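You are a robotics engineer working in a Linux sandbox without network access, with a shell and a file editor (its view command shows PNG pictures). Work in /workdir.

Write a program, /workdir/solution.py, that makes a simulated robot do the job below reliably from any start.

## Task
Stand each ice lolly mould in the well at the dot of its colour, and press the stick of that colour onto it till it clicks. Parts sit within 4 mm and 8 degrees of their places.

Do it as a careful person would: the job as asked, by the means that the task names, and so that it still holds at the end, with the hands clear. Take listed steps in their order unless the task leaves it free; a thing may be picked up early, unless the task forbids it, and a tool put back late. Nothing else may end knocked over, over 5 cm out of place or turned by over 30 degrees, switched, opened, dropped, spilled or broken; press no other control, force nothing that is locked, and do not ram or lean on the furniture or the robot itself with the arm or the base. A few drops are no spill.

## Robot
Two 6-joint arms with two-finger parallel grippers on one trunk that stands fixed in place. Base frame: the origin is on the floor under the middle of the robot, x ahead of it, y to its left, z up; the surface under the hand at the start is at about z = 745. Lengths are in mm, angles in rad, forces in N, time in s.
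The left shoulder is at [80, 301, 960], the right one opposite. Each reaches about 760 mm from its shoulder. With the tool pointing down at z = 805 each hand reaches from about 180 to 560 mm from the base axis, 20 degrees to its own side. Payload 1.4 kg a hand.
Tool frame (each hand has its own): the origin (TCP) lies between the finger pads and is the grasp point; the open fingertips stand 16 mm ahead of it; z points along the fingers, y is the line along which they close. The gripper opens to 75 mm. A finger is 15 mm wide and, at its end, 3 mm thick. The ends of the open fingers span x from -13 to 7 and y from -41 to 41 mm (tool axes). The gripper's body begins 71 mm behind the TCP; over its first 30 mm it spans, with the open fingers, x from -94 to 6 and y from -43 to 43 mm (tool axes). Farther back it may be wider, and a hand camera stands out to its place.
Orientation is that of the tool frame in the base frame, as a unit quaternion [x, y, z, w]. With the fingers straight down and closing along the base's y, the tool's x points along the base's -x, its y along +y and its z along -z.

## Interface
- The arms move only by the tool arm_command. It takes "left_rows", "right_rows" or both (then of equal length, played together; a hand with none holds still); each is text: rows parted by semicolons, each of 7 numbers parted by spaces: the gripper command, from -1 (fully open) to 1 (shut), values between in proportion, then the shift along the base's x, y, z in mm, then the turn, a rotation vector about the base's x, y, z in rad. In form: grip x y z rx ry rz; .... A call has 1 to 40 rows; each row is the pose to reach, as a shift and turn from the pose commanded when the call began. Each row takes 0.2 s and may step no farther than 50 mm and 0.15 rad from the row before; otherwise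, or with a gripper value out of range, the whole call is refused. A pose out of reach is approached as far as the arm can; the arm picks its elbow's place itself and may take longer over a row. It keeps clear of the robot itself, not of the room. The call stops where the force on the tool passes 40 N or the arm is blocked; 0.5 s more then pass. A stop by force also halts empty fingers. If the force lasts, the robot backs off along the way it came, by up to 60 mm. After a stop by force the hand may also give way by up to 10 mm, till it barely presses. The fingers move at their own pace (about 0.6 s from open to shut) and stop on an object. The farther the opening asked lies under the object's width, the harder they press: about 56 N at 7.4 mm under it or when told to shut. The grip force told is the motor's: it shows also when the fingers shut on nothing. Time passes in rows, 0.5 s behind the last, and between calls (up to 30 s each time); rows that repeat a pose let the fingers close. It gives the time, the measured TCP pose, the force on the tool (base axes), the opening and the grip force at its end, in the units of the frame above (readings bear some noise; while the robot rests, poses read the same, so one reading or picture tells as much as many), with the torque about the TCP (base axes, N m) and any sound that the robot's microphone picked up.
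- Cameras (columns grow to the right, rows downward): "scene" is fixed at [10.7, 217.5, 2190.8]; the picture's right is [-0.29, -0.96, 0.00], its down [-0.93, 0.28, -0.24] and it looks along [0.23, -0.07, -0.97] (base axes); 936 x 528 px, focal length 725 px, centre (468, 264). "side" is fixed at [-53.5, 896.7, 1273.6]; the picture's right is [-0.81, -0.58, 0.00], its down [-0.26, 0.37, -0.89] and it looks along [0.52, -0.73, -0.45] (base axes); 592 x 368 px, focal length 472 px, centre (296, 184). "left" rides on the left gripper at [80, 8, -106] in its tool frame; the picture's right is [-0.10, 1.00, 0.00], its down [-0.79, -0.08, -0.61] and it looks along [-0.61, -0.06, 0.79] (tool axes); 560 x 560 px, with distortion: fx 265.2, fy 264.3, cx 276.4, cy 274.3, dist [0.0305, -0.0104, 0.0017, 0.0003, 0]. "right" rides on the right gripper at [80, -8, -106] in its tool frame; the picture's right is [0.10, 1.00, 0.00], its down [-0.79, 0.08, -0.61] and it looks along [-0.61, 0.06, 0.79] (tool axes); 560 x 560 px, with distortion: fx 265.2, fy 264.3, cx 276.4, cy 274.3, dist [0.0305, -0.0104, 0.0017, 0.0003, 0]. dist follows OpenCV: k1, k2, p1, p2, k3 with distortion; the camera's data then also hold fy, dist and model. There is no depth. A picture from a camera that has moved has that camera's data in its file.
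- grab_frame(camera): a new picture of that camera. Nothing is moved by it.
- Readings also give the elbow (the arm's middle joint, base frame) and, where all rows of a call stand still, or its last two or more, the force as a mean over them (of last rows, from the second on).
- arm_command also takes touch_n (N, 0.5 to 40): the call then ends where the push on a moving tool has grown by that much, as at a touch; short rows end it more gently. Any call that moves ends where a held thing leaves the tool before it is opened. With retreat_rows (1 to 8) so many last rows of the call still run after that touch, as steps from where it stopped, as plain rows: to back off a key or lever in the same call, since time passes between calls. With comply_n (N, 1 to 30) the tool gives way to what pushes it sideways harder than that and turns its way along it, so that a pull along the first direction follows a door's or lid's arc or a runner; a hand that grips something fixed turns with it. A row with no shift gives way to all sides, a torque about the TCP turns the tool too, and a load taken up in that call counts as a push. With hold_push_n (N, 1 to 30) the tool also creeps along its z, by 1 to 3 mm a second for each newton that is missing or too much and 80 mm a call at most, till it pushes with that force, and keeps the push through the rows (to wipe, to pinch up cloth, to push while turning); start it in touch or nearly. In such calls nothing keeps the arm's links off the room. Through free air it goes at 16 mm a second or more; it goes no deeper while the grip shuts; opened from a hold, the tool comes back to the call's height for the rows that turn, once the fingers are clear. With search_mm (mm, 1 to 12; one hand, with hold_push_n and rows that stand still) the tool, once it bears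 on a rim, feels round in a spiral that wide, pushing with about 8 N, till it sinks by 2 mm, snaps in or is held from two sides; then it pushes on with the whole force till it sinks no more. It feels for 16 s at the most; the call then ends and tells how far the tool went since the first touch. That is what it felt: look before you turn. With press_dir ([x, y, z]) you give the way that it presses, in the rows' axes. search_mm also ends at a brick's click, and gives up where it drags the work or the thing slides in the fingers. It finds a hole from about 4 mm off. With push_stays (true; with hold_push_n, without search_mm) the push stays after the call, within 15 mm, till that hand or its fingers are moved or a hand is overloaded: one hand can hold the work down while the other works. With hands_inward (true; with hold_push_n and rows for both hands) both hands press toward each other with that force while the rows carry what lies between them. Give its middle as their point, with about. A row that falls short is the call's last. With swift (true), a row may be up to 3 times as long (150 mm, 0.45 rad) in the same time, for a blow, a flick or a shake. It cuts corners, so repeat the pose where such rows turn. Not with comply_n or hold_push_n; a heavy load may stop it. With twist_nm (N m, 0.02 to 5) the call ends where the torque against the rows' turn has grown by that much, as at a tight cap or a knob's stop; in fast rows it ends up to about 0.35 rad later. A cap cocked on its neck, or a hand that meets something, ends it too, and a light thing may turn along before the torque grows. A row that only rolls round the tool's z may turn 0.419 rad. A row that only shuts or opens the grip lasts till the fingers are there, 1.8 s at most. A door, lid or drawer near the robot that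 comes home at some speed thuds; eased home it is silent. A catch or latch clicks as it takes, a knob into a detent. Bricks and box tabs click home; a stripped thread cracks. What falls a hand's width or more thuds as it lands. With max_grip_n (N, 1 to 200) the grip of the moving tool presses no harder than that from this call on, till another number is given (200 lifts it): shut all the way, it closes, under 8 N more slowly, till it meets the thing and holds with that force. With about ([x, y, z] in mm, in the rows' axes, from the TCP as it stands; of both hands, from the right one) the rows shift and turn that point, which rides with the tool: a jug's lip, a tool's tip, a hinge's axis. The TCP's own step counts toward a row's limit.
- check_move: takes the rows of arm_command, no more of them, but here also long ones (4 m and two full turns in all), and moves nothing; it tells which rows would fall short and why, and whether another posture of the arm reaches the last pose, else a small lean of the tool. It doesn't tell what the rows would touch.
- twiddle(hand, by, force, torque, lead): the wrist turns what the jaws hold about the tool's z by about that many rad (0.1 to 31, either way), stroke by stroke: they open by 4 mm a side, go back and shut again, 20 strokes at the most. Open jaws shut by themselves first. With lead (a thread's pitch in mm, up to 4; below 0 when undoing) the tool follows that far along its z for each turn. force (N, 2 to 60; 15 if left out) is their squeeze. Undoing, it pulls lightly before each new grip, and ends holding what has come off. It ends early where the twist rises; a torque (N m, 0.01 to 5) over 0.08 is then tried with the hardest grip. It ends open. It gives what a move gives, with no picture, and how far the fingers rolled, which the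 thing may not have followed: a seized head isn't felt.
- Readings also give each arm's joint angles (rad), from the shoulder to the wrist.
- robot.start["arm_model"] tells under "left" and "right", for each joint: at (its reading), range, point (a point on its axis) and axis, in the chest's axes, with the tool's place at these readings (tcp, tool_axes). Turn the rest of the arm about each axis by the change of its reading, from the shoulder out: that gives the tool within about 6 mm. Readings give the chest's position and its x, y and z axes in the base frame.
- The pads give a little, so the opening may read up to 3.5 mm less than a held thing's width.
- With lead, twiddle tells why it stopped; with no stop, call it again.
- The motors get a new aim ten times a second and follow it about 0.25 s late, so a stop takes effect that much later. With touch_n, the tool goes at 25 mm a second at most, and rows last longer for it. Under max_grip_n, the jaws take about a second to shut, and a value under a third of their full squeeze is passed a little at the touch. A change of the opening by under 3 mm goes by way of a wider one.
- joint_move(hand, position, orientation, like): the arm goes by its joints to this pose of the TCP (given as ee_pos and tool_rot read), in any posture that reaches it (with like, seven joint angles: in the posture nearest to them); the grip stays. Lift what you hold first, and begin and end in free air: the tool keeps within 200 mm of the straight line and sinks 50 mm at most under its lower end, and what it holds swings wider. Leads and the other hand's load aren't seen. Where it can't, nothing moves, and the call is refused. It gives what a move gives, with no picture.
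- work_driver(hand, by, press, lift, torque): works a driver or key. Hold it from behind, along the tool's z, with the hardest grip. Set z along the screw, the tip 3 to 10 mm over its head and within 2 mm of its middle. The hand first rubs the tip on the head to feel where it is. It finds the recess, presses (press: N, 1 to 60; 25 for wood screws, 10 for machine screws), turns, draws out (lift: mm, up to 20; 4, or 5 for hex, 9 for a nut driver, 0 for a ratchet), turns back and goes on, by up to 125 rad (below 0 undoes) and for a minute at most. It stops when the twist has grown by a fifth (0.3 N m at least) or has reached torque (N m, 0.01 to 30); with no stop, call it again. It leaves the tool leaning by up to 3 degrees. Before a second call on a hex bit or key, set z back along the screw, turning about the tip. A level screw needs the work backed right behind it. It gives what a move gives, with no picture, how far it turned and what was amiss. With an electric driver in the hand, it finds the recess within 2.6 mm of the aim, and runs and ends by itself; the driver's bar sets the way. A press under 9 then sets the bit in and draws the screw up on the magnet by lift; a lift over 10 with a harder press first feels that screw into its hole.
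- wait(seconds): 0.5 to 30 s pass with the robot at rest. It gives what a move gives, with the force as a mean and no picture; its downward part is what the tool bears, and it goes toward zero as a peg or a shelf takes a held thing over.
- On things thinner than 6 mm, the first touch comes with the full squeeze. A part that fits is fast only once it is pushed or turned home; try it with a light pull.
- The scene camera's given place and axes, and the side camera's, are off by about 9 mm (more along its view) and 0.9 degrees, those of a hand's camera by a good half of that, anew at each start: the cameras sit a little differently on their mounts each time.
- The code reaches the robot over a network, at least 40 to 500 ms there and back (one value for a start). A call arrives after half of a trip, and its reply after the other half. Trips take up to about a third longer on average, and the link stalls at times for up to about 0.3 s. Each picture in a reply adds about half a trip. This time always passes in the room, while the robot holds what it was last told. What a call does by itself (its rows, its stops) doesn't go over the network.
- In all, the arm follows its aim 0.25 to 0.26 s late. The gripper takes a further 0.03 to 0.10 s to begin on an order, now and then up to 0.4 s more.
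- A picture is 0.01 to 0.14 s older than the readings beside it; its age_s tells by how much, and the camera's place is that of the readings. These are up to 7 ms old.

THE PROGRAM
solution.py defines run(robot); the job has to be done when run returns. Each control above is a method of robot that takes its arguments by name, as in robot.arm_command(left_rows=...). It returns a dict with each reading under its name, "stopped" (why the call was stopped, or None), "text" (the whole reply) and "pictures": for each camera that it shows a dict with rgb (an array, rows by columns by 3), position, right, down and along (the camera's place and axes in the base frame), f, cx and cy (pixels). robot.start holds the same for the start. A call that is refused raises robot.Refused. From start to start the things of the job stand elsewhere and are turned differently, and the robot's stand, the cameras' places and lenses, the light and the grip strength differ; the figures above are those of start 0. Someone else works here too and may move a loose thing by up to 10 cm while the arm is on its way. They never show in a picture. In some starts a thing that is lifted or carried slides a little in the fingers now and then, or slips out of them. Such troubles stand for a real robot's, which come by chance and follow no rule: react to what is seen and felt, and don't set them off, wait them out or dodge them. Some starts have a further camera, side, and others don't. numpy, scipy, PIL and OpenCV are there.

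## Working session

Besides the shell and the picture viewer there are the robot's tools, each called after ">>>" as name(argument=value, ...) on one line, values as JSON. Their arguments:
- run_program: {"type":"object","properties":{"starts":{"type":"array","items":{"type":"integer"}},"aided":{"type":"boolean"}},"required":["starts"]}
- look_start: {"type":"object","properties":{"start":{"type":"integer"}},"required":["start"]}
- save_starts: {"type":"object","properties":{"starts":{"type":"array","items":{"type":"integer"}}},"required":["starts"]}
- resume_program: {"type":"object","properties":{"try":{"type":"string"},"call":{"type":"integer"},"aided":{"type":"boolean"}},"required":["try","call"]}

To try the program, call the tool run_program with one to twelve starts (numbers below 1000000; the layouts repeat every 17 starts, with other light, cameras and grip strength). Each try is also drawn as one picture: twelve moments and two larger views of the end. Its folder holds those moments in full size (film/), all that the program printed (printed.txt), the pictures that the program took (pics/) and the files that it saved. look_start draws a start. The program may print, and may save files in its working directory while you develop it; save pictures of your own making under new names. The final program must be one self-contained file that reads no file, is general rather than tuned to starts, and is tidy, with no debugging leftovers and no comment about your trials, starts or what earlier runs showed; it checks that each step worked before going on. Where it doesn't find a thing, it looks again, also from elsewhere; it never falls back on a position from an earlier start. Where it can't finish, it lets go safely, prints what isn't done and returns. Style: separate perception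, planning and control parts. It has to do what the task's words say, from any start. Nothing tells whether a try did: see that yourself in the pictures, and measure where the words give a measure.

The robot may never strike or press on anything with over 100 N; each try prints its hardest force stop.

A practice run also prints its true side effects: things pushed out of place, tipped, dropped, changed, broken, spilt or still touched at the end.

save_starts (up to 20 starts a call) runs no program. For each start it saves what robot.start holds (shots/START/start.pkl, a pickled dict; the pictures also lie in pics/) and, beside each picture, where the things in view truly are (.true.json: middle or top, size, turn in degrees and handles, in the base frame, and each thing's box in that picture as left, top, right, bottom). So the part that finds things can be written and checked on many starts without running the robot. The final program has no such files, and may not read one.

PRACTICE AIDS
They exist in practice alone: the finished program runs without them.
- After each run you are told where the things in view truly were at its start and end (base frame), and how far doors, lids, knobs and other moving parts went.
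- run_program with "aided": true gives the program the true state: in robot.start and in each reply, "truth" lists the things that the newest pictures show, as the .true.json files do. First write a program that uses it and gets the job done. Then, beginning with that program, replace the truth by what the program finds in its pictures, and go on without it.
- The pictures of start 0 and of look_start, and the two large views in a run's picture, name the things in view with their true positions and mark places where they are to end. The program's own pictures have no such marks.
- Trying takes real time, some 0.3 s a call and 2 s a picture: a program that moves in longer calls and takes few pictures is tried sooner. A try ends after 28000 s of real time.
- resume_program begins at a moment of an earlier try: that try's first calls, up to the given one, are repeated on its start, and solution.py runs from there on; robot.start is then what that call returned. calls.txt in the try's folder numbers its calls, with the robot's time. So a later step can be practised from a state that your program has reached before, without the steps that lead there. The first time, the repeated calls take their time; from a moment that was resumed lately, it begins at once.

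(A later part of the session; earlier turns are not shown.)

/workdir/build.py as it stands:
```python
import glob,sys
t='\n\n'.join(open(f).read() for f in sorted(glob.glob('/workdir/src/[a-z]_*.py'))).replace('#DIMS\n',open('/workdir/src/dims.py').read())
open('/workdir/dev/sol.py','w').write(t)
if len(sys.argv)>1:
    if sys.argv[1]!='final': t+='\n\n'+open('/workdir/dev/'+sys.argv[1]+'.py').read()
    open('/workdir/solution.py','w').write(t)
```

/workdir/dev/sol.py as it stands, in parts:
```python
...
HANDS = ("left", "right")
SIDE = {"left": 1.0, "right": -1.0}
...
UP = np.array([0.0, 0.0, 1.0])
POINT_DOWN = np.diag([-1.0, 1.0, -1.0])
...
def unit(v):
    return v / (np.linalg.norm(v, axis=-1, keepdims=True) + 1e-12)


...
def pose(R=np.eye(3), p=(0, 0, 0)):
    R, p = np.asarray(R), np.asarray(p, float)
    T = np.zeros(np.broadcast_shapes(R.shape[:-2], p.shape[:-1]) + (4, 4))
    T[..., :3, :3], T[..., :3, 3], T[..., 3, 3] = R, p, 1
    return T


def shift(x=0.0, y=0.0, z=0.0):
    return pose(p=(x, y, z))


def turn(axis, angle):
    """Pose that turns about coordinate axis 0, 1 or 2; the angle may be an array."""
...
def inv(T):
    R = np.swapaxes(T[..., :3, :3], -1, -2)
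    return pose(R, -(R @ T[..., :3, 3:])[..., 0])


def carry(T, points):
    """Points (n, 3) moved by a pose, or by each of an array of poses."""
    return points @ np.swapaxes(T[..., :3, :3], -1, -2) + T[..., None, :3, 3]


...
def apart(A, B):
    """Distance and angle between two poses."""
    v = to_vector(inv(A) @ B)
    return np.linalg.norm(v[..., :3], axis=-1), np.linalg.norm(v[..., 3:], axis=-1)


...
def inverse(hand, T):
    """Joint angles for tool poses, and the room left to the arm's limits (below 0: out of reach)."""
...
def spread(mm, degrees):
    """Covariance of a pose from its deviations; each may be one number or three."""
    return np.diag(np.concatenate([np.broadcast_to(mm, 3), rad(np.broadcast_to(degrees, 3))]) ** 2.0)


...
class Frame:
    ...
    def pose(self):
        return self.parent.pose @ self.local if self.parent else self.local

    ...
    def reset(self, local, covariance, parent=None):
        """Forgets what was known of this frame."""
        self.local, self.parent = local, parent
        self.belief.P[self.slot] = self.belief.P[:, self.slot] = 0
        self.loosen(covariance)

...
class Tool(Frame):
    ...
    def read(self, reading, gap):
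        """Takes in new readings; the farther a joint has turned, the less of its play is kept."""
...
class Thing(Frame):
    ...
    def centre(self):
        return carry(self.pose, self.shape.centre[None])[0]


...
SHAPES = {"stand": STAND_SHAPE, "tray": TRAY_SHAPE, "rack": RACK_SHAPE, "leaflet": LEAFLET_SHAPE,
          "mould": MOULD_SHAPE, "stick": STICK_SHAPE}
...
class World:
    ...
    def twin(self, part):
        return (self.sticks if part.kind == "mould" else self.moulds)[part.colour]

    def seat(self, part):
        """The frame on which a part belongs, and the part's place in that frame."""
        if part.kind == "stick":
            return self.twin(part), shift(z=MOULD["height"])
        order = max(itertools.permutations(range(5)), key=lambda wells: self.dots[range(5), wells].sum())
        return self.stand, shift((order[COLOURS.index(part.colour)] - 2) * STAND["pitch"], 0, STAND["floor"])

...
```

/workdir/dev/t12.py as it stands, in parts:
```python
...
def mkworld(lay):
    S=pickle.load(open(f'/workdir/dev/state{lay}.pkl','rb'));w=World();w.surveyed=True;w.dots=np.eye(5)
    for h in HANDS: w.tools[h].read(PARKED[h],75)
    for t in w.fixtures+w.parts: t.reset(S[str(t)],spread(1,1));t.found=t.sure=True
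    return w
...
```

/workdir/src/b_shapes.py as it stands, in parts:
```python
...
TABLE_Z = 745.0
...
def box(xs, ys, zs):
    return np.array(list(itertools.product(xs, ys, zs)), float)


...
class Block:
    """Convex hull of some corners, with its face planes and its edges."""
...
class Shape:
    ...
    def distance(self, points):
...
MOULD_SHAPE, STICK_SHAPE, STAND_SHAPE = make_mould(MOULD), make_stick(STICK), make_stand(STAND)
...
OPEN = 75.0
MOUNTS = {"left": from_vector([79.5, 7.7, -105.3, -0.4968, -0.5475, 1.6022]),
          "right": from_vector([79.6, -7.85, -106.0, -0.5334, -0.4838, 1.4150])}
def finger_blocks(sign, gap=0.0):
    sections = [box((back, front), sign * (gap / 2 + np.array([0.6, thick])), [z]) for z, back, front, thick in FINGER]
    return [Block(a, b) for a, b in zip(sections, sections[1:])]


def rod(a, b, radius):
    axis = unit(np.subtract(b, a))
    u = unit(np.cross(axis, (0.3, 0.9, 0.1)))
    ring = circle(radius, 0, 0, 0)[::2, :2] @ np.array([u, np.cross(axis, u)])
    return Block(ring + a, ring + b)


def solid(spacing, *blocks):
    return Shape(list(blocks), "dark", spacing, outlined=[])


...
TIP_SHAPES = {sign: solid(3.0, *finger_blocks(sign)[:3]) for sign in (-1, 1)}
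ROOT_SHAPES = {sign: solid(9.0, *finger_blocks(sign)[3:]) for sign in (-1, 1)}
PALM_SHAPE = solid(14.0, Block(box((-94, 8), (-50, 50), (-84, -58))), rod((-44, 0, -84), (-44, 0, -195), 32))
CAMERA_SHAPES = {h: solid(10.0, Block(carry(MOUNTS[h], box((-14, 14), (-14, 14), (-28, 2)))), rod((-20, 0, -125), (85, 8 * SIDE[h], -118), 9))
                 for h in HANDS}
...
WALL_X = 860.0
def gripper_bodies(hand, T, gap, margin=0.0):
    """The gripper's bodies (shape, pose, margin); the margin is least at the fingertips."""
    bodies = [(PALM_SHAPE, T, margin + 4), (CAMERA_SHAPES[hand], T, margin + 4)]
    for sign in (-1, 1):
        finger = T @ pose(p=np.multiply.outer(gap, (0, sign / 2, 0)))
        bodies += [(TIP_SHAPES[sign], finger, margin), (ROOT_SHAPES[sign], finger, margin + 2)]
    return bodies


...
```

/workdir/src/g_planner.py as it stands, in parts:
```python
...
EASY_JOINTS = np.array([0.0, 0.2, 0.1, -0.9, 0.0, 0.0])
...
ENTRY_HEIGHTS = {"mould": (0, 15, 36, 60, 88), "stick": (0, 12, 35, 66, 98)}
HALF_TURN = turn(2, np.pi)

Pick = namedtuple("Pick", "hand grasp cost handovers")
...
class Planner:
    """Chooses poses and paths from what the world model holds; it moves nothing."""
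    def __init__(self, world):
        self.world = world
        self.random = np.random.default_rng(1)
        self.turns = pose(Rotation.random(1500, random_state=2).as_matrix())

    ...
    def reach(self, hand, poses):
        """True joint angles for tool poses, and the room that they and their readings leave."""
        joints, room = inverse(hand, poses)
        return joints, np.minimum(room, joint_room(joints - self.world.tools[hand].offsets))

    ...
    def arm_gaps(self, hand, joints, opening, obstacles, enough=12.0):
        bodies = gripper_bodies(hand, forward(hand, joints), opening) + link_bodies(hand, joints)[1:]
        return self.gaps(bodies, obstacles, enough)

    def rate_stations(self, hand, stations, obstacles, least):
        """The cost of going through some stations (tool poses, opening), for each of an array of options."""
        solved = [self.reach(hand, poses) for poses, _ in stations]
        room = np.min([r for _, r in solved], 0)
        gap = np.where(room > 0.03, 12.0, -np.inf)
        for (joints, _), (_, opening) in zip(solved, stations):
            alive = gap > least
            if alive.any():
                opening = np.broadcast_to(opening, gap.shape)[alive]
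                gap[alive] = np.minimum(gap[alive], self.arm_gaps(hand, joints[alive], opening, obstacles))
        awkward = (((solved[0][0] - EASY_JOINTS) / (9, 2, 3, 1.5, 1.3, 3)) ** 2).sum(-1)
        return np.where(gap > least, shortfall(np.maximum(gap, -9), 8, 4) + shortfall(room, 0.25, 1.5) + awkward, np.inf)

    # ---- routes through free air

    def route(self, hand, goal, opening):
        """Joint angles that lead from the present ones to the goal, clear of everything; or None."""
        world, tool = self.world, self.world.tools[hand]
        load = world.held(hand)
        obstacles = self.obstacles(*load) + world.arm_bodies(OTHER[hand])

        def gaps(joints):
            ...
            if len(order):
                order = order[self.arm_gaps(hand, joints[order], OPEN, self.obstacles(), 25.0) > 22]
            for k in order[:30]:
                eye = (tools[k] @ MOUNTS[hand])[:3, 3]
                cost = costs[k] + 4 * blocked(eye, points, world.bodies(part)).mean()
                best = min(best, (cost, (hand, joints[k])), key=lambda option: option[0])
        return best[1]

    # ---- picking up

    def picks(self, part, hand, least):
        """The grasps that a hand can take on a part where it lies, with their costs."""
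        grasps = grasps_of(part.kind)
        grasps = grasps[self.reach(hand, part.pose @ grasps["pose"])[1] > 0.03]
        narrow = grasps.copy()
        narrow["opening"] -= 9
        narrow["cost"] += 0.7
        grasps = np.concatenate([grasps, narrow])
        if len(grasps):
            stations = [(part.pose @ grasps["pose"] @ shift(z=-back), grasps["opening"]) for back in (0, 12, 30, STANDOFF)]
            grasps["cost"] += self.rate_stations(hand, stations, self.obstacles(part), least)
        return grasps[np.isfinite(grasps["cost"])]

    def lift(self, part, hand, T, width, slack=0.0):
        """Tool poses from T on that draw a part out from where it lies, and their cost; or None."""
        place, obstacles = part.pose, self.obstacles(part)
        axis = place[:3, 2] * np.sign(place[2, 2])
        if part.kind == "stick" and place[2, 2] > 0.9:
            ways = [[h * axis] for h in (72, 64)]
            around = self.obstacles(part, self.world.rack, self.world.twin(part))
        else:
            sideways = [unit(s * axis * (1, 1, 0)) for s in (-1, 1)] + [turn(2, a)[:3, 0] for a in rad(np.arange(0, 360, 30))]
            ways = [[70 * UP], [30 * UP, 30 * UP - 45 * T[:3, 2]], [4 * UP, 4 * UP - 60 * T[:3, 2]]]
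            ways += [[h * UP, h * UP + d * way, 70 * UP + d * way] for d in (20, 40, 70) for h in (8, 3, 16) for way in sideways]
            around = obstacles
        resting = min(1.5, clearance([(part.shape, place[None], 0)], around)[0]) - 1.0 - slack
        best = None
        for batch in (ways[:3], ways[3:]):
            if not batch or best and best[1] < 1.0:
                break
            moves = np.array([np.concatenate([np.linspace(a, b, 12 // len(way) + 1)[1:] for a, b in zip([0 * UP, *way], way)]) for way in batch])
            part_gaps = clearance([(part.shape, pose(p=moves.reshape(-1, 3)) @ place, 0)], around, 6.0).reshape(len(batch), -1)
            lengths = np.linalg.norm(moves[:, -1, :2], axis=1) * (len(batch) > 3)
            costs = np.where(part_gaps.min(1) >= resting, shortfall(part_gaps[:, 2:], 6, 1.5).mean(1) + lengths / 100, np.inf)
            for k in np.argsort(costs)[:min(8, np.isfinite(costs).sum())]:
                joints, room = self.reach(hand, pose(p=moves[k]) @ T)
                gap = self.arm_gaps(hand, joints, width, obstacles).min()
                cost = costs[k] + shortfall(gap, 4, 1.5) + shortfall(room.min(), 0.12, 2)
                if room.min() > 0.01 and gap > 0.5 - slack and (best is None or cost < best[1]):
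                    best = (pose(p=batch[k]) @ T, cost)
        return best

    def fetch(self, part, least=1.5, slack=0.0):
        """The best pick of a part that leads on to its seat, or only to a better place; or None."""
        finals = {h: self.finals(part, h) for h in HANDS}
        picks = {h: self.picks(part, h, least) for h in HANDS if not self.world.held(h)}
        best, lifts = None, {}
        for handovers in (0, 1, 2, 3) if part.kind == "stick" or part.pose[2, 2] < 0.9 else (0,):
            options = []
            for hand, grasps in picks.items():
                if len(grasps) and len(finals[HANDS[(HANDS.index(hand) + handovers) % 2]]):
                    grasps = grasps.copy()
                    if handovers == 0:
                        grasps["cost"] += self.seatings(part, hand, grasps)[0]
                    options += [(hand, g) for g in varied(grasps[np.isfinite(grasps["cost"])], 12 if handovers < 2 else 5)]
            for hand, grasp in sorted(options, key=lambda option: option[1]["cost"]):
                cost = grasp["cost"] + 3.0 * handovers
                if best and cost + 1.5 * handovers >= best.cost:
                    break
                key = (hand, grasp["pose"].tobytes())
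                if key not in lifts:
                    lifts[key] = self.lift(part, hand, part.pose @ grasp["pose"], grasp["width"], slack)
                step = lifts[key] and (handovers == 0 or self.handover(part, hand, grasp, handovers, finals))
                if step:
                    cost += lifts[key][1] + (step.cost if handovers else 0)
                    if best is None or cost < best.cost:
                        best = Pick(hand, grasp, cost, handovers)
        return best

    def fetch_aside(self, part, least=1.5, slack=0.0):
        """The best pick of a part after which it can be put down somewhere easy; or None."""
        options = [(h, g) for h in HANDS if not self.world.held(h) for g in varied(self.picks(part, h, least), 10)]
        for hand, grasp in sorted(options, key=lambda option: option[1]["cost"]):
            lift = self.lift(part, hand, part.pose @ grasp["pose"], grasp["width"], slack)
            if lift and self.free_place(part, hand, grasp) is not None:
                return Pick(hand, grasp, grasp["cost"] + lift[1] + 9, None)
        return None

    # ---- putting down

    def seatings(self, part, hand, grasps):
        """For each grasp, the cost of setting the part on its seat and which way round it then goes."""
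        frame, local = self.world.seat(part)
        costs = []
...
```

View /workdir/v/a.png

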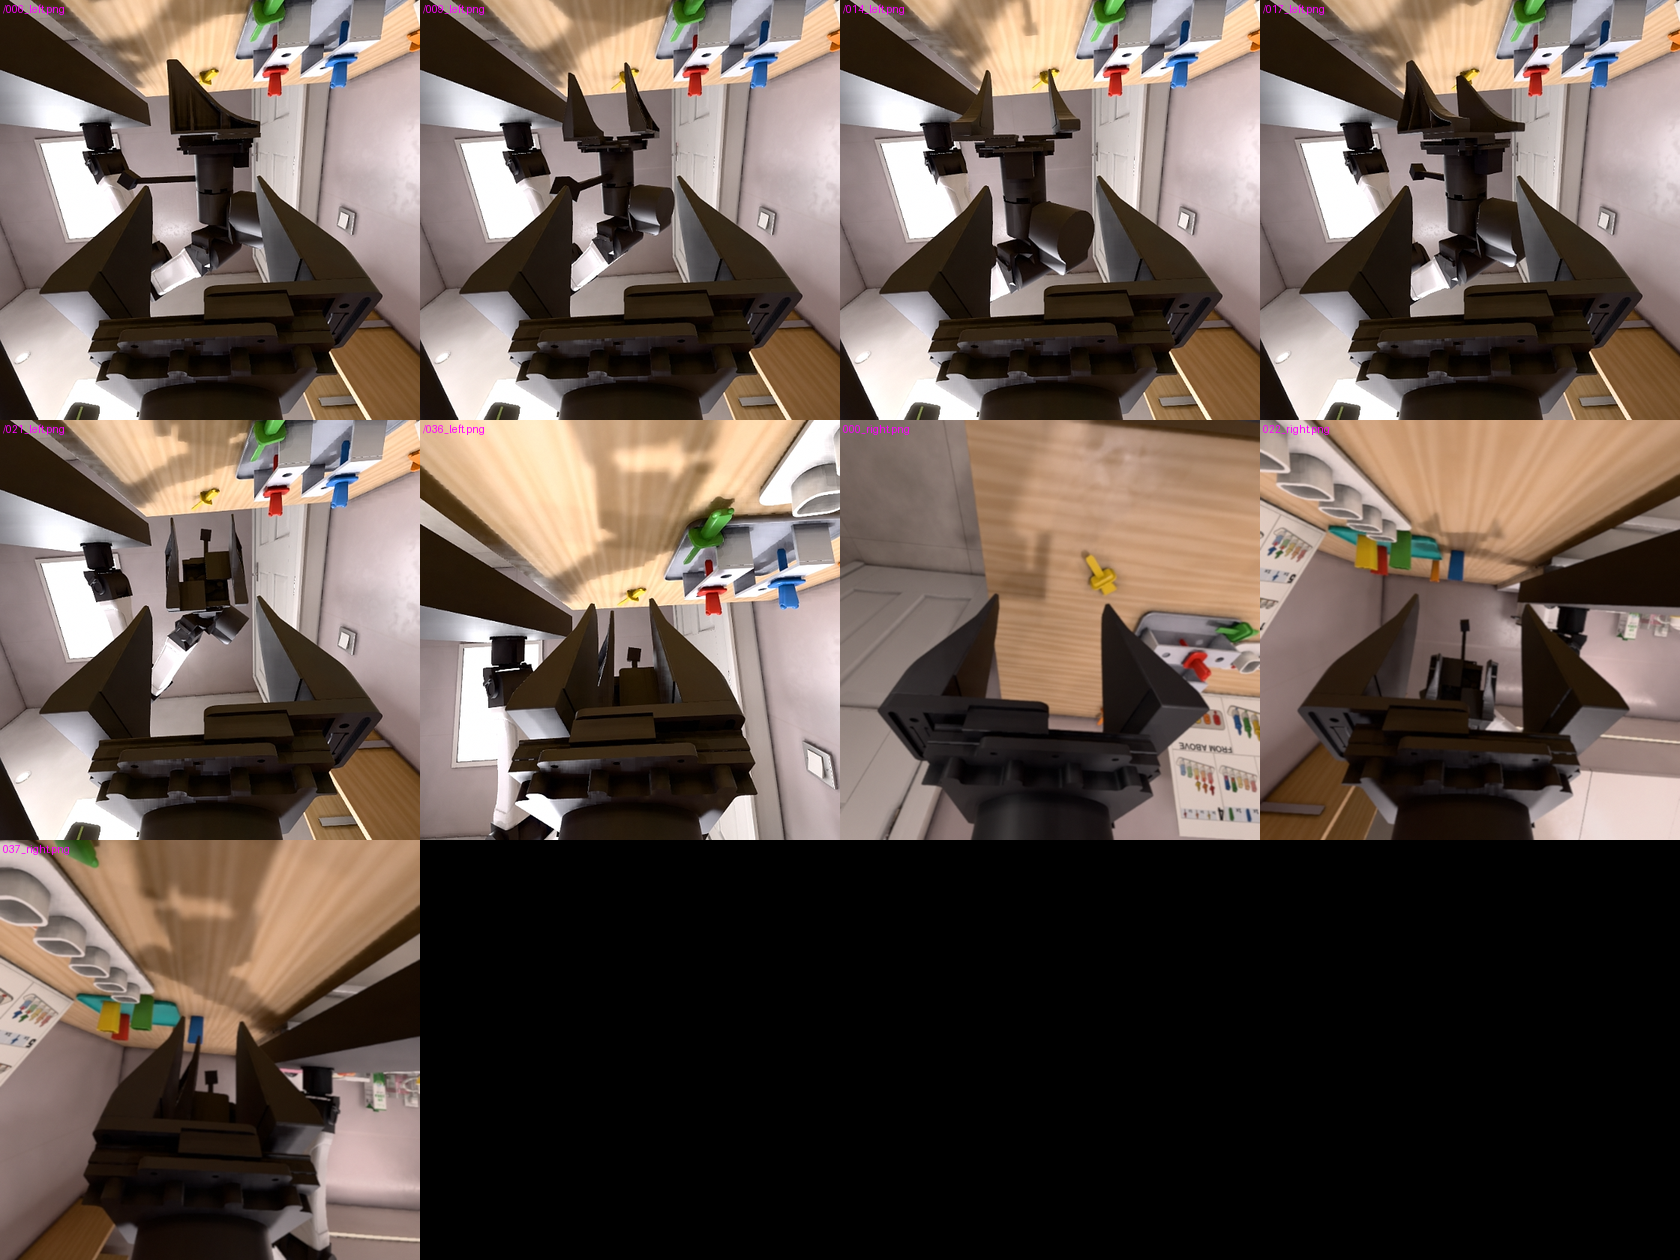

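```bash
cd /workdir; cp -r src /tmp/src_ctx3; cat > src/f_grasps.py <<'E'
# ======================================================================================
# Planning: clearances and grasps
# ======================================================================================

# A pair of faces to pinch: closing axis, width, two corners of the range of the pinch point, cost.
Hold = namedtuple("Hold", "axis width first last cost")
HOLDS = {"mould": (Hold(0, 27.0, (0, -3, 52), (0, 3, 64), 0.0), Hold(1, 41.0, (0, 0, 52), (0, 0, 64), 0.4),
                   Hold(0, 23.0, (0, 0, 8), (0, 0, 40), 1.0), Hold(1, 37.0, (0, 0, 8), (0, 0, 40), 1.2)),
         "stick": (Hold(0, 10.6, (0, -3, 17), (0, 3, 31), 0.0), Hold(1, 24.0, (0, 0, 14), (0, 0, 32), 1.0),
                   Hold(1, 42.9, (-2, 0, 1), (2, 0, 2), 0.8), Hold(0, 29.1, (0, -8, 1), (0, 8, 2), 1.0),
                   Hold(0, 3.6, (0, -2, -50), (0, 2, -14), 0.3), Hold(1, 11.9, (0, 0, -48), (0, 0, -14), 0.6),
                   Hold(2, 8.75, (-5, 14, -1.6), (5, 15.5, -1.6), 1.5))}
SEATING_HOLDS = 2
CLOSING_AXES = np.array([turn(2, np.pi / 2), np.eye(4), turn(0, np.pi / 2)])
STANDOFF = 55.0
HALF_TURN = turn(2, np.pi)
IMPOSSIBLE = 100.0

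# A grasp's genes: hold, mirrored, flipped, pinch point (3 shares), swing round the closing axis, how far the
# pinch point lies ahead of the TCP, two angles by which the fingers are off the faces, and the spare opening.
GENE_LOW = np.array([0, 0, 0, 0, 0, 0, -7.0, 0, -0.7, -0.7, 7])
GENE_HIGH = np.array([9, 1, 1, 1, 1, 1, 14.0, 12.5, 0.7, 0.7, 32])
GENE_STEP = np.array([0, 0, 0, 0.25, 0.25, 0.18, 0.14, 2.0, 0.1, 0.12, 3.0])
GRASP = np.dtype([("pose", float, (4, 4)), ("held", float, (4, 4)), ("width", float), ("opening", float), ("cost", float),
                  ("hold", int), ("genes", float, len(GENE_STEP))])


def clearance(bodies, obstacles, enough=25.0, hopeless=-6.0):
    """For bodies with arrays of poses, the least gap to the obstacles, up to enough; a wider overlap counts as deeper."""
    count = max(len(T) for _, T, _ in [*bodies, *obstacles] if T.ndim == 3)
    least = np.full(count, enough)
    for shape, T, margin in sorted(bodies, key=lambda body: body[0].radius):
        for other, U, other_margin in obstacles:
            relative = np.broadcast_to(inv(U) @ T, (count, 4, 4))
            rough = other.distance(carry(relative, shape.centre[None])[:, 0]) - shape.radius - margin - other_margin
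            near = np.flatnonzero((rough < least) & (least > hopeless))
            for some in np.array_split(near, len(near) // 200 + 1) if len(near) else ():
                gaps = other.distance(carry(relative[some].astype(np.float32), shape.cloud))
                least[some] = np.minimum(least[some], gaps.min(1) - 0.1 * (gaps < -0.5).sum(1) - margin - other_margin)
    return least


def table_clearance(bodies):
    """For bodies with arrays of poses, the least gap to the table and to the wall behind it."""
    gaps = []
    for shape, T, margin in bodies:
        corners = carry(T, shape.corners)
        gaps.append(np.minimum(corners[..., 2].min(-1) - TABLE_Z, WALL_X - corners[..., 0].max(-1)) - margin)
    return np.min(gaps, 0)


def shortfall(value, wanted, cost):
    """A cost that grows from 0 at the wanted value to the given cost at 0."""
    return cost * np.maximum(1 - value / wanted, 0) ** 2


def barrier(value, least, slope=1.0):
    """A cost that rules out values under the least, and still tells how far under they are."""
    return np.where(value < least, IMPOSSIBLE + slope * (least - value), 0)


def make_grasps(kind, genes):
    """The tool's pose in the part's frame as the fingers shut, and once they have drawn the part square."""
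    genes = np.clip(genes, GENE_LOW, GENE_HIGH)
    hold = genes[:, 0].astype(int)
    axis, width, first, last, cost = (np.array(column)[hold] for column in zip(*HOLDS[kind]))
    mirrored, flipped, shares, (swing, ahead, lean, twist, spare) = genes[:, 1], genes[:, 2], genes[:, 3:6], genes[:, 6:].T
    square = (turn(2, np.pi * mirrored) @ pose(p=first + shares * (last - first)) @ CLOSING_AXES[axis]
              @ turn(1, swing) @ pose(POINT_DOWN) @ turn(2, np.pi * flipped))
    back = pose(p=np.outer(ahead, -UP) + (2, 0, 0))
    grasps = np.zeros(len(genes), GRASP)
    grasps["pose"], grasps["held"] = square @ turn(0, lean) @ turn(2, twist) @ back, square @ back
    grasps["width"], grasps["opening"], grasps["hold"], grasps["genes"] = width, np.minimum(width + spare, OPEN), hold, genes
    grasps["cost"] = cost + 0.6 * (ahead / 12) ** 4 + 0.3 * ((shares - 0.5) ** 2).sum(1) + 9 * (lean ** 2 + twist ** 2) + 0.01 * spare
    return grasps


def own_cost(kind, grasps):
    """The fingers have to pass by the part itself, and pinch nothing but the faces meant."""
    part = [(SHAPES[kind], np.eye(4), 0)]
    pinching = clearance(gripper_bodies("left", grasps["held"], grasps["width"] + 8), part, 4.0)
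    passing = np.min([clearance(gripper_bodies("left", grasps["pose"] @ shift(z=-back), grasps["opening"]), part, 8.0) for back in (0, 10, 24)], 0)
    return barrier(pinching, 1.4) + shortfall(pinching, 3, 3) + barrier(passing, 1.8) + shortfall(np.maximum(passing, 0), 8, 5)


@lru_cache(None)
def grasps_of(kind, askew=False):
    """Grasps all round a part, square to its faces or askew."""
    random, count = np.random.default_rng(3), 24000 if askew else 5000
    genes = random.uniform(GENE_LOW, GENE_HIGH, (count, len(GENE_STEP)))
    genes[:, :3] = random.integers(0, (len(HOLDS[kind]), 2, 2), (count, 3))
    genes[:, 6], genes[:, 7] = random.uniform(0, 2 * np.pi, count), random.uniform(4, 12, count)
    genes[:, 8:10] *= 0.85 * askew
    genes[:, 10] = random.uniform(9, 21, count) + 12 * np.abs(genes[:, 8:10]).sum(1)
    grasps = make_grasps(kind, genes)
    grasps["cost"] += own_cost(kind, grasps)
    return grasps[grasps["cost"] < IMPOSSIBLE]


def grasp_as_held(part, width):
    """The grasp that a hand really has on a part."""
    grasp = np.zeros(1, GRASP)
    grasp["pose"] = grasp["held"] = inv(part.local)
    grasp["width"], grasp["opening"] = width, width + 12
    pinch = carry(grasp["held"], np.array([[-2.0, 0, 7]]))[0, 0]
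    grasp["hold"] = np.argmin([np.linalg.norm(pinch - np.clip(pinch, h.first, h.last)) + abs(width - h.width)
                               + 40 * (1 - abs(grasp["held"][0, h.axis, 1])) for h in HOLDS[part.kind]])
    return grasp[0]


def varied(grasps, count, angle=0.45):
    """The cheapest grasps that differ from each other."""
    grasps, chosen = grasps[np.argsort(grasps["cost"], kind="stable")], []
    left = np.ones(len(grasps), bool)
    while left.any() and len(chosen) < count:
        chosen.append(left.argmax())
        best = grasps["pose"][chosen[-1]]
        cosine = ((grasps["pose"][:, :3, :3] * best[:3, :3]).sum((1, 2)) - 1) / 2
        left &= (cosine < np.cos(angle)) | (np.linalg.norm(grasps["pose"][:, :3, 3] - best[:3, 3], axis=1) > 16)
    return grasps[chosen]


def climb(random, genes, cost_of, step, rounds, brood=14):
    """Improves each row of genes by random changes that grow smaller; gives the genes and their costs."""
    genes, costs, rows = genes.copy(), cost_of(genes), np.arange(len(genes))
    for size in np.geomspace(1, 0.3, rounds):
        shape = (len(genes), brood, genes.shape[1])
        tried = genes[:, None] + size * step * random.normal(size=shape) * (random.random(shape) < 0.55)
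        tried_costs = cost_of(tried.reshape(-1, shape[2])).reshape(shape[:2])
        best = tried_costs.argmin(1)
        better = tried_costs[rows, best] < costs
        genes[better], costs[better] = tried[rows, best][better], tried_costs[rows, best][better]
    return genes, costs
E
python3 - <<'E'
import re
p='/workdir/src/b_shapes.py';s=open(p).read()
s=s.replace('''ROOT_SHAPES = {sign: solid(9.0, *finger_blocks(sign)[3:]) for sign in (-1, 1)}
PALM_SHAPE = solid(14.0,''','''ROOT_SHAPES = {sign: solid(7.0, *finger_blocks(sign)[3:]) for sign in (-1, 1)}
PALM_SHAPE = solid(13.0,''')
s=s.replace('''solid(10.0, Block(carry(MOUNTS[h], box((-14, 14), (-14, 14), (-28, 2)))), rod((-20, 0, -125), (85, 8 * SIDE[h], -118), 9))''','''solid(8.0, Block(carry(MOUNTS[h], box((-11, 11), (-11, 11), (-23, 0)))), rod((-20, 0, -117), (85, 8 * SIDE[h], -115), 6))''')
s=s.replace("bodies = [(PALM_SHAPE, T, margin + 4), (CAMERA_SHAPES[hand], T, margin + 4)]","bodies = [(PALM_SHAPE, T, margin + 3), (CAMERA_SHAPES[hand], T, margin + 3)]")
s=s.replace("(ROOT_SHAPES[sign], finger, margin + 2)]","(ROOT_SHAPES[sign], finger, margin + 1)]")
open(p,'w').write(s)
E
cat > /tmp/newplan.py <<'E'
p='/workdir/src/g_planner.py';s=open(p).read()
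a=s.index('    def rate_stations');b=s.index('    # ---- routes through free air')
s=s[:a]+'''    def rate_stations(self, hand, stations, obstacles, least):
        """The cost of going through some stations (tool poses, opening), for each of an array of options."""
        solved = [self.reach(hand, poses) for poses, _ in stations]
        room = np.min([r for _, r in solved], 0)
        gap = np.min([table_clearance(gripper_bodies(hand, poses, opening)) for poses, opening in stations], 0)
        for (joints, _), (_, opening) in zip(solved, stations):
            alive = (gap > least - 3) & (room > 0)
            if alive.any():
                gap[alive] = np.minimum(gap[alive], self.arm_gaps(hand, joints[alive], np.broadcast_to(opening, gap.shape)[alive], obstacles, 8.0))
        awkward = (((solved[0][0] - EASY_JOINTS) / (9, 2, 3, 1.5, 1.3, 3)) ** 2).sum(-1)
        return (barrier(room, 0.03, 100) + shortfall(np.maximum(room, 0), 0.25, 1.5) + awkward
                + barrier(np.where(room > 0, gap, np.minimum(gap, -4)), least) + shortfall(np.maximum(gap, least), 8, 4))

'''+s[b:]
a=s.index('    # ---- picking up');b=s.index('    def fetch(')
s=s[:a]+'''    # ---- picking up

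    def rate_picks(self, part, hand, grasps, least):
        """The cost of reaching a part with each of the grasps; what failed before is shunned."""
        tools, obstacles = part.pose @ grasps["pose"], self.obstacles(part)
        costs = self.rate_stations(hand, [(tools @ shift(z=-back), grasps["opening"]) for back in (0, 14, 32, STANDOFF)], obstacles, least)
        costs += shortfall(np.clip(self.reach(hand, shift(z=60) @ tools)[1], -0.1, 1), 0.1, 1.0)
        for failed in self.failures:
            mm, angle = apart(failed, tools)
            costs += 4 * np.exp(-(mm / 20) ** 2 - (angle / 0.5) ** 2)
        return costs

    def refine(self, part, hand, grasps, least, rounds, extra=lambda grasps: 0, step=GENE_STEP):
        """The grasps, each changed a little to make its pick cheaper."""
        def cost_of(genes):
            tried = make_grasps(part.kind, genes)
            costs = tried["cost"] + self.rate_picks(part, hand, tried, least)
            near = costs < 1.06 * IMPOSSIBLE
            costs[~near] += 3 * IMPOSSIBLE
            if near.any():
                costs[near] += own_cost(part.kind, tried[near]) + extra(tried[near])
            return costs

        genes, costs = climb(self.random, grasps["genes"], cost_of, step, rounds)
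        grasps = make_grasps(part.kind, genes)
        grasps["cost"] = costs
        return grasps

    def picks(self, part, hand, askew, least):
        """The grasps that a hand can take or nearly take on a part where it lies, with their costs."""
        grasps = grasps_of(part.kind, askew)
        tools = part.pose @ grasps["pose"]
        grasps = grasps[(self.reach(hand, tools)[1] > -0.15) & (table_clearance(gripper_bodies(hand, tools, grasps["opening"])) > -9)]
        if len(grasps):
            grasps["cost"] += self.rate_picks(part, hand, grasps, least)
        return grasps

    def lift(self, part, hand, T, local, width, slack=0.0):
        """Tool poses from T on that draw a held part out from where it lies, and their cost; or None."""
        place, obstacles = T @ local, self.obstacles(part)
        plugged = part.kind == "stick" and place[2, 2] > 0.9
        around = self.obstacles(part, self.world.rack, self.world.twin(part)) if plugged else obstacles
        way = 72 * (place[:3, 2] if plugged else UP)
        first = min(2.0, self.gaps([(part.shape, place[None], 0)], around)[0]) - 1.0 - slack
        shares = np.linspace(0, 1, 7)[1:]

        def legs(genes, share=1.0):
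            """A shift and turn about the TCP, then the way up, which may lean back toward the arm."""
            v = genes[:, None, :6] * np.reshape(share, (1, -1, 1))
            turned = Rotation.from_rotvec(v[..., 3:].reshape(-1, 3)).as_matrix().reshape(v.shape[:2] + (3, 3))
            aside = pose(turned @ T[:3, :3], T[:3, 3] + v[..., :3])
            rise = way - np.outer(np.abs(genes[:, 6]), unit(T[:3, 2] * (1, 1, 0)))
            return aside, pose(p=rise[:, None] * np.reshape(share, (1, -1, 1))) @ aside[:, -1:]

        def cost_of(genes):
            tools = np.concatenate(legs(genes, shares), 1).reshape(-1, 4, 4)
            joints, room = self.reach(hand, tools)
            room = room.reshape(len(genes), -1).min(1)
            part_gaps = self.gaps([(part.shape, tools @ local, 0)], around, 6.0).reshape(len(genes), -1)
            costs = (barrier(part_gaps.min(1), first) + np.maximum(first - part_gaps, 0).sum(1) + shortfall(np.maximum(part_gaps, 0), 5, 1.5).mean(1)
                     + barrier(room, 0.01, 100) + shortfall(np.maximum(room, 0), 0.12, 1) + np.linalg.norm(genes * (1, 1, 0.3, 50, 50, 50, 0.3), axis=1) / 50)
            near = costs < 1.2 * IMPOSSIBLE
            gap = np.full(len(genes), -9.0)
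            if near.any():
                gap[near] = self.arm_gaps(hand, joints[np.repeat(near, 2 * len(shares))], width, obstacles, 5.0).reshape(near.sum(), -1).min(1)
            return costs + np.maximum(-slack - gap, 0) * 2 + IMPOSSIBLE * (gap < -slack) * (costs < IMPOSSIBLE) + shortfall(np.maximum(gap, 0), 4, 1.5)

        genes = np.outer((0, 20, 45), np.eye(7)[6])
        costs = cost_of(genes)
        if costs.min() > 1.2 and not plugged:
            step = np.array([9, 9, 4, 0.14, 0.14, 0.2, 12])
            genes = np.vstack([genes, 2.2 * step * self.random.normal(size=(90, 7)) * (self.random.random((90, 7)) < 0.7) + 8 * np.eye(7)[2]])
            genes, costs = climb(self.random, genes[np.argsort(cost_of(genes))[:4]], cost_of, step, 7, 10)
        if costs.min() < IMPOSSIBLE:
            return [leg[0, 0] for leg in legs(genes[[costs.argmin()]])], costs.min()
        return None

'''+s[b:]
s=s.replace("HALF_TURN = turn(2, np.pi)\n","").replace("        self.random = np.random.default_rng(1)\n","        self.random, self.failures = np.random.default_rng(1), []\n")
open(p,'w').write(s)
E
python3 /tmp/newplan.py; python3 build.py; cd dev; cat > t21.py <<'E'
from t12 import *
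from rend import *
bad={0:'r',1:'o',2:'y',4:'og',5:'b',6:'yb',7:'ob',8:'ob',9:'g',11:'rob',12:'y',13:'b',14:'ob',15:'ob',16:'ob'}
def hard(lay):
    w=mkworld(lay);P=Planner(w);cs=bad[lay]
    for t in list(w.moulds.values())+[t for c,t in w.sticks.items() if c[0] not in cs]:
        f,l=w.seat(t);t.reset(l,spread(1,1),f)
    return w,P,[t for c,t in w.sticks.items() if c[0] in cs]
def desc(g):
    q=g['genes'];return 'h%d ah%.0f mis%.0f/%.0f sp%.0f c%.1f'%(g['hold'],q[7],np.degrees(q[8]),np.degrees(q[9]),q[10],g['cost'])
if __name__=='__main__':
  t0=time.time();print(len(grasps_of('stick',False)),len(grasps_of('stick',True)),time.time()-t0,[len(s.cloud) for s in (TIP_SHAPES[1],ROOT_SHAPES[1],PALM_SHAPE,CAMERA_SHAPES['left'],STICK_SHAPE)],np.bincount(grasps_of('stick',True)['hold']))
  for lay in map(int,sys.argv[1:]):
    if lay not in bad: continue
    w,P,ts=hard(lay)
    for t in ts:
        for h in HANDS:
            t0=time.time();pk=np.concatenate([P.picks(t,h,a,0.5) for a in (False,True)]);t1=time.time()
            if not len(pk): continue
            v=P.refine(t,h,varied(pk,14),0.5,8);v=v[np.argsort(v['cost'])];t2=time.time();s=f'{lay} {t.colour[0]} {h[0]} n{len(pk)} ok{(pk["cost"]<100).sum()}'
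            for g in v[:2]:
                T=t.pose@g['pose'];gap=P.arm_gaps(h,inverse(h,T[None])[0],g['opening'],P.obstacles(t))[0]
                l=P.lift(t,h,T,inv(g['pose']),g['width']) if g['cost']<100 else None
                s+=f' | {desc(g)} gap{gap:.1f} tilt{np.degrees(np.arccos(-T[2,2])):.0f} L'+(f'{l[1]:.1f}' if l else '-')
            print(s,f'({t1-t0:.0f} {t2-t1:.0f} {time.time()-t2:.0f}s)',flush=True)
E
export OMP_NUM_THREADS=1 OPENBLAS_NUM_THREADS=1; (timeout 570 python3 t21.py 0 1 2 4 5 6 7 8 > /tmp/o1 2>&1 & timeout 570 python3 t21.py 9 11 12 13 14 15 16 > /tmp/o2 2>&1; wait); cat /tmp/o1 /tmp/o2
```

```text
2973 12311 2.1126556396484375 [227, 292, 364, 107, 948] [1429 1120 3406 3154 1575 1627]
0 r l n1336 ok111 | h5 ah7 mis-2/-3 sp22 c1.5 gap7.1 tilt39 L0.4 | h5 ah8 mis-2/-1 sp16 c1.5 gap7.1 tilt41 L0.4 (0 1 1s)
0 r r n1375 ok61 | h5 ah7 mis10/-1 sp28 c1.8 gap7.2 tilt13 L1.0 | h5 ah6 mis2/-11 sp17 c1.9 gap7.8 tilt5 L1.1 (0 0 0s)
1 o l n255 ok0 | h2 ah6 mis0/1 sp14 c408.1 gap-2.6 tilt52 L- | h5 ah8 mis0/-0 sp9 c408.3 gap-2.6 tilt47 L- (0 0 0s)
1 o r n874 ok71 | h5 ah7 mis-11/0 sp24 c1.9 gap8.9 tilt22 L0.6 | h5 ah4 mis-10/-5 sp25 c2.0 gap7.9 tilt29 L0.6 (0 0 0s)
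2 y l n47 ok0 | h5 ah7 mis14/-4 sp8 c409.5 gap-5.3 tilt72 L- | h5 ah9 mis-13/5 sp28 c409.8 gap-6.1 tilt72 L- (0 0 0s)
2 y r n1402 ok58 | h0 ah7 mis-5/13 sp15 c2.2 gap5.8 tilt6 L0.3 | h0 ah10 mis-20/1 sp17 c2.5 gap6.8 tilt21 L0.3 (0 0 0s)
4 o r n18 ok0 | h1 ah12 mis-18/-10 sp22 c410.8 gap-5.8 tilt53 L- | h2 ah12 mis-8/25 sp16 c413.0 gap-3.5 tilt58 L- (0 0 0s)
4 g l n1004 ok93 | h4 ah6 mis12/3 sp19 c2.3 gap5.5 tilt57 L0.9 | h4 ah3 mis17/-4 sp16 c2.4 gap7.2 tilt57 L0.9 (0 1 0s)
4 g r n1916 ok161 | h4 ah7 mis-18/2 sp19 c2.9 gap5.7 tilt56 L0.9 | h4 ah10 mis-20/-2 sp17 c3.1 gap7.2 tilt52 L0.9 (0 1 0s)
5 b l n332 ok0 | h1 ah12 mis23/-8 sp18 c5.6 gap4.1 tilt44 L0.5 | h2 ah10 mis24/-6 sp18 c407.0 gap0.4 tilt43 L- (0 0 0s)
5 b r n432 ok5 | h1 ah8 mis-16/11 sp17 c5.2 gap2.8 tilt38 L0.7 | h1 ah7 mis-5/9 sp12 c6.1 gap0.6 tilt41 L1.2 (0 0 1s)
6 y l n1181 ok2 | h5 ah6 mis5/-3 sp32 c4.1 gap2.2 tilt40 L- | h5 ah9 mis8/4 sp24 c4.6 gap2.0 tilt45 L- (0 0 0s)
6 y r n1627 ok22 | h3 ah12 mis22/-2 sp18 c4.3 gap5.5 tilt38 L0.4 | h2 ah10 mis-22/15 sp19 c4.3 gap4.6 tilt5 L1.0 (0 0 0s)
6 b l n441 ok4 | h4 ah9 mis-30/-1 sp22 c4.3 gap5.3 tilt49 L0.9 | h4 ah10 mis-29/-9 sp24 c4.9 gap5.5 tilt49 L0.7 (0 0 1s)
6 b r n338 ok0 | h5 ah7 mis-3/1 sp13 c4.8 gap1.3 tilt43 L1.6 | h5 ah10 mis-18/12 sp25 c6.1 gap2.6 tilt51 L1.1 (0 0 0s)
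7 o r n124 ok48 | h4 ah6 mis18/1 sp21 c2.5 gap8.2 tilt64 L0.8 | h4 ah7 mis17/0 sp22 c2.5 gap7.9 tilt64 L0.8 (0 0 0s)
7 b l n1024 ok5 | h1 ah8 mis18/-18 sp32 c4.2 gap4.8 tilt34 L0.9 | h2 ah11 mis21/-24 sp28 c5.4 gap5.3 tilt25 L0.9 (0 0 0s)
7 b r n514 ok0 | h5 ah8 mis-3/1 sp22 c407.7 gap-2.1 tilt51 L- | h5 ah6 mis-3/1 sp20 c407.9 gap-2.3 tilt49 L- (0 0 0s)
8 o l n77 ok0 | h4 ah8 mis-22/5 sp14 c410.0 gap-6.2 tilt66 L- | h4 ah5 mis-24/2 sp28 c410.2 gap-6.3 tilt65 L- (0 0 0s)
8 o r n493 ok7 | h5 ah10 mis-7/7 sp15 c2.5 gap5.1 tilt52 L0.9 | h5 ah12 mis-4/5 sp17 c2.6 gap5.1 tilt44 L0.9 (0 0 0s)
8 b l n197 ok0 | h2 ah5 mis-0/-2 sp18 c408.1 gap-2.6 tilt50 L- | h1 ah5 mis1/-1 sp20 c408.4 gap-3.9 tilt46 L- (0 0 0s)
8 b r n421 ok0 | h5 ah7 mis-9/6 sp14 c408.6 gap-5.5 tilt60 L- | h2 ah8 mis-11/11 sp14 c408.9 gap-2.3 tilt36 L- (0 0 0s)
2973 12311 2.153264045715332 [227, 292, 364, 107, 948] [1429 1120 3406 3154 1575 1627]
9 g l n1618 ok9 | h3 ah12 mis15/-10 sp19 c3.7 gap6.5 tilt38 L0.6 | h2 ah11 mis24/-29 sp23 c6.3 gap5.3 tilt20 L0.4 (0 1 1s)
9 g r n1376 ok3 | h3 ah10 mis-12/-8 sp19 c5.1 gap2.3 tilt58 L1.2 | h2 ah10 mis23/-7 sp19 c5.9 gap1.6 tilt14 L0.8 (0 0 1s)
11 r l n640 ok0 | h0 ah12 mis5/1 sp15 c407.8 gap-3.0 tilt45 L- | h0 ah11 mis8/-4 sp20 c408.0 gap-2.8 tilt46 L- (0 0 0s)
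11 r r n1480 ok1 | h4 ah9 mis-6/-19 sp20 c3.7 gap4.1 tilt53 L0.6 | h4 ah7 mis0/1 sp11 c4.6 gap1.3 tilt49 L0.7 (0 0 1s)
11 o l n670 ok155 | h0 ah6 mis-3/0 sp20 c0.7 gap12.0 tilt49 L0.0 | h0 ah5 mis-2/-0 sp20 c0.7 gap12.0 tilt52 L0.0 (0 0 0s)
11 o r n1725 ok920 | h0 ah5 mis12/-2 sp20 c1.2 gap12.0 tilt14 L0.1 | h0 ah4 mis-12/2 sp18 c1.3 gap12.0 tilt22 L0.1 (0 0 0s)
11 b l n1213 ok4 | h2 ah12 mis-0/5 sp14 c3.2 gap4.4 tilt31 L0.8 | h2 ah11 mis-9/-31 sp16 c5.2 gap5.2 tilt19 L0.8 (0 0 0s)
11 b r n1162 ok0 | h5 ah4 mis9/0 sp7 c407.4 gap-1.9 tilt41 L- | h5 ah1 mis4/0 sp18 c407.9 gap-2.5 tilt40 L- (0 0 0s)
12 y l n920 ok0 | h5 ah5 mis-3/0 sp17 c407.7 gap-2.5 tilt39 L- | h5 ah5 mis-1/-0 sp10 c407.7 gap-2.4 tilt46 L- (0 0 0s)
12 y r n1634 ok0 | h5 ah12 mis-12/2 sp8 c408.0 gap-0.1 tilt9 L- | h5 ah5 mis-11/-1 sp14 c408.2 gap-2.5 tilt10 L- (0 0 0s)
13 b l n560 ok2 | h2 ah10 mis9/-13 sp21 c4.0 gap3.0 tilt19 L- | h2 ah10 mis7/-13 sp16 c5.1 gap1.6 tilt19 L- (0 0 1s)
13 b r n868 ok4 | h2 ah8 mis1/-12 sp17 c3.5 gap3.0 tilt14 L- | h2 ah8 mis-2/-13 sp19 c4.3 gap1.9 tilt15 L- (0 0 1s)
14 o l n476 ok0 | h2 ah10 mis30/29 sp22 c9.1 gap3.3 tilt33 L1.4 | h4 ah10 mis0/0 sp7 c408.8 gap-15.2 tilt74 L- (0 0 0s)
14 o r n703 ok5 | h2 ah11 mis7/16 sp28 c2.8 gap6.7 tilt18 L0.8 | h2 ah7 mis11/18 sp22 c3.8 gap3.6 tilt19 L1.4 (0 0 1s)
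14 b l n398 ok0 | h2 ah5 mis1/0 sp13 c408.1 gap-6.0 tilt54 L- | h4 ah7 mis27/-11 sp32 c408.3 gap-0.4 tilt47 L- (0 0 0s)
14 b r n542 ok0 | h2 ah10 mis-21/-24 sp22 c6.3 gap3.0 tilt36 L1.0 | h5 ah5 mis-9/4 sp20 c407.5 gap-2.0 tilt33 L- (0 0 0s)
15 b l n525 ok3 | h2 ah12 mis-7/-8 sp17 c3.2 gap4.6 tilt28 L1.1 | h2 ah11 mis-8/-9 sp23 c3.8 gap3.3 tilt28 L- (0 0 1s)
15 b r n685 ok1 | h2 ah11 mis-3/-1 sp16 c3.1 gap3.6 tilt21 L- | h2 ah11 mis-2/2 sp18 c3.1 gap3.6 tilt19 L- (0 0 1s)
16 o l n358 ok0 | h5 ah4 mis-2/8 sp23 c408.0 gap-2.5 tilt40 L- | h5 ah9 mis-4/4 sp16 c408.1 gap-2.6 tilt40 L- (0 0 0s)
16 o r n793 ok0 | h1 ah12 mis-20/7 sp15 c5.6 gap2.4 tilt21 L0.5 | h5 ah5 mis-10/-2 sp24 c408.3 gap-2.5 tilt28 L- (0 0 0s)
16 b l n572 ok3 | h2 ah11 mis15/-5 sp20 c4.1 gap3.2 tilt32 L1.8 | h1 ah12 mis21/-6 sp17 c4.7 gap4.1 tilt33 L0.6 (0 0 1s)
16 b r n366 ok0 | h5 ah4 mis2/-2 sp11 c407.8 gap-2.6 tilt31 L- | h5 ah7 mis3/2 sp14 c408.0 gap-6.2 tilt57 L- (0 0 0s)
```

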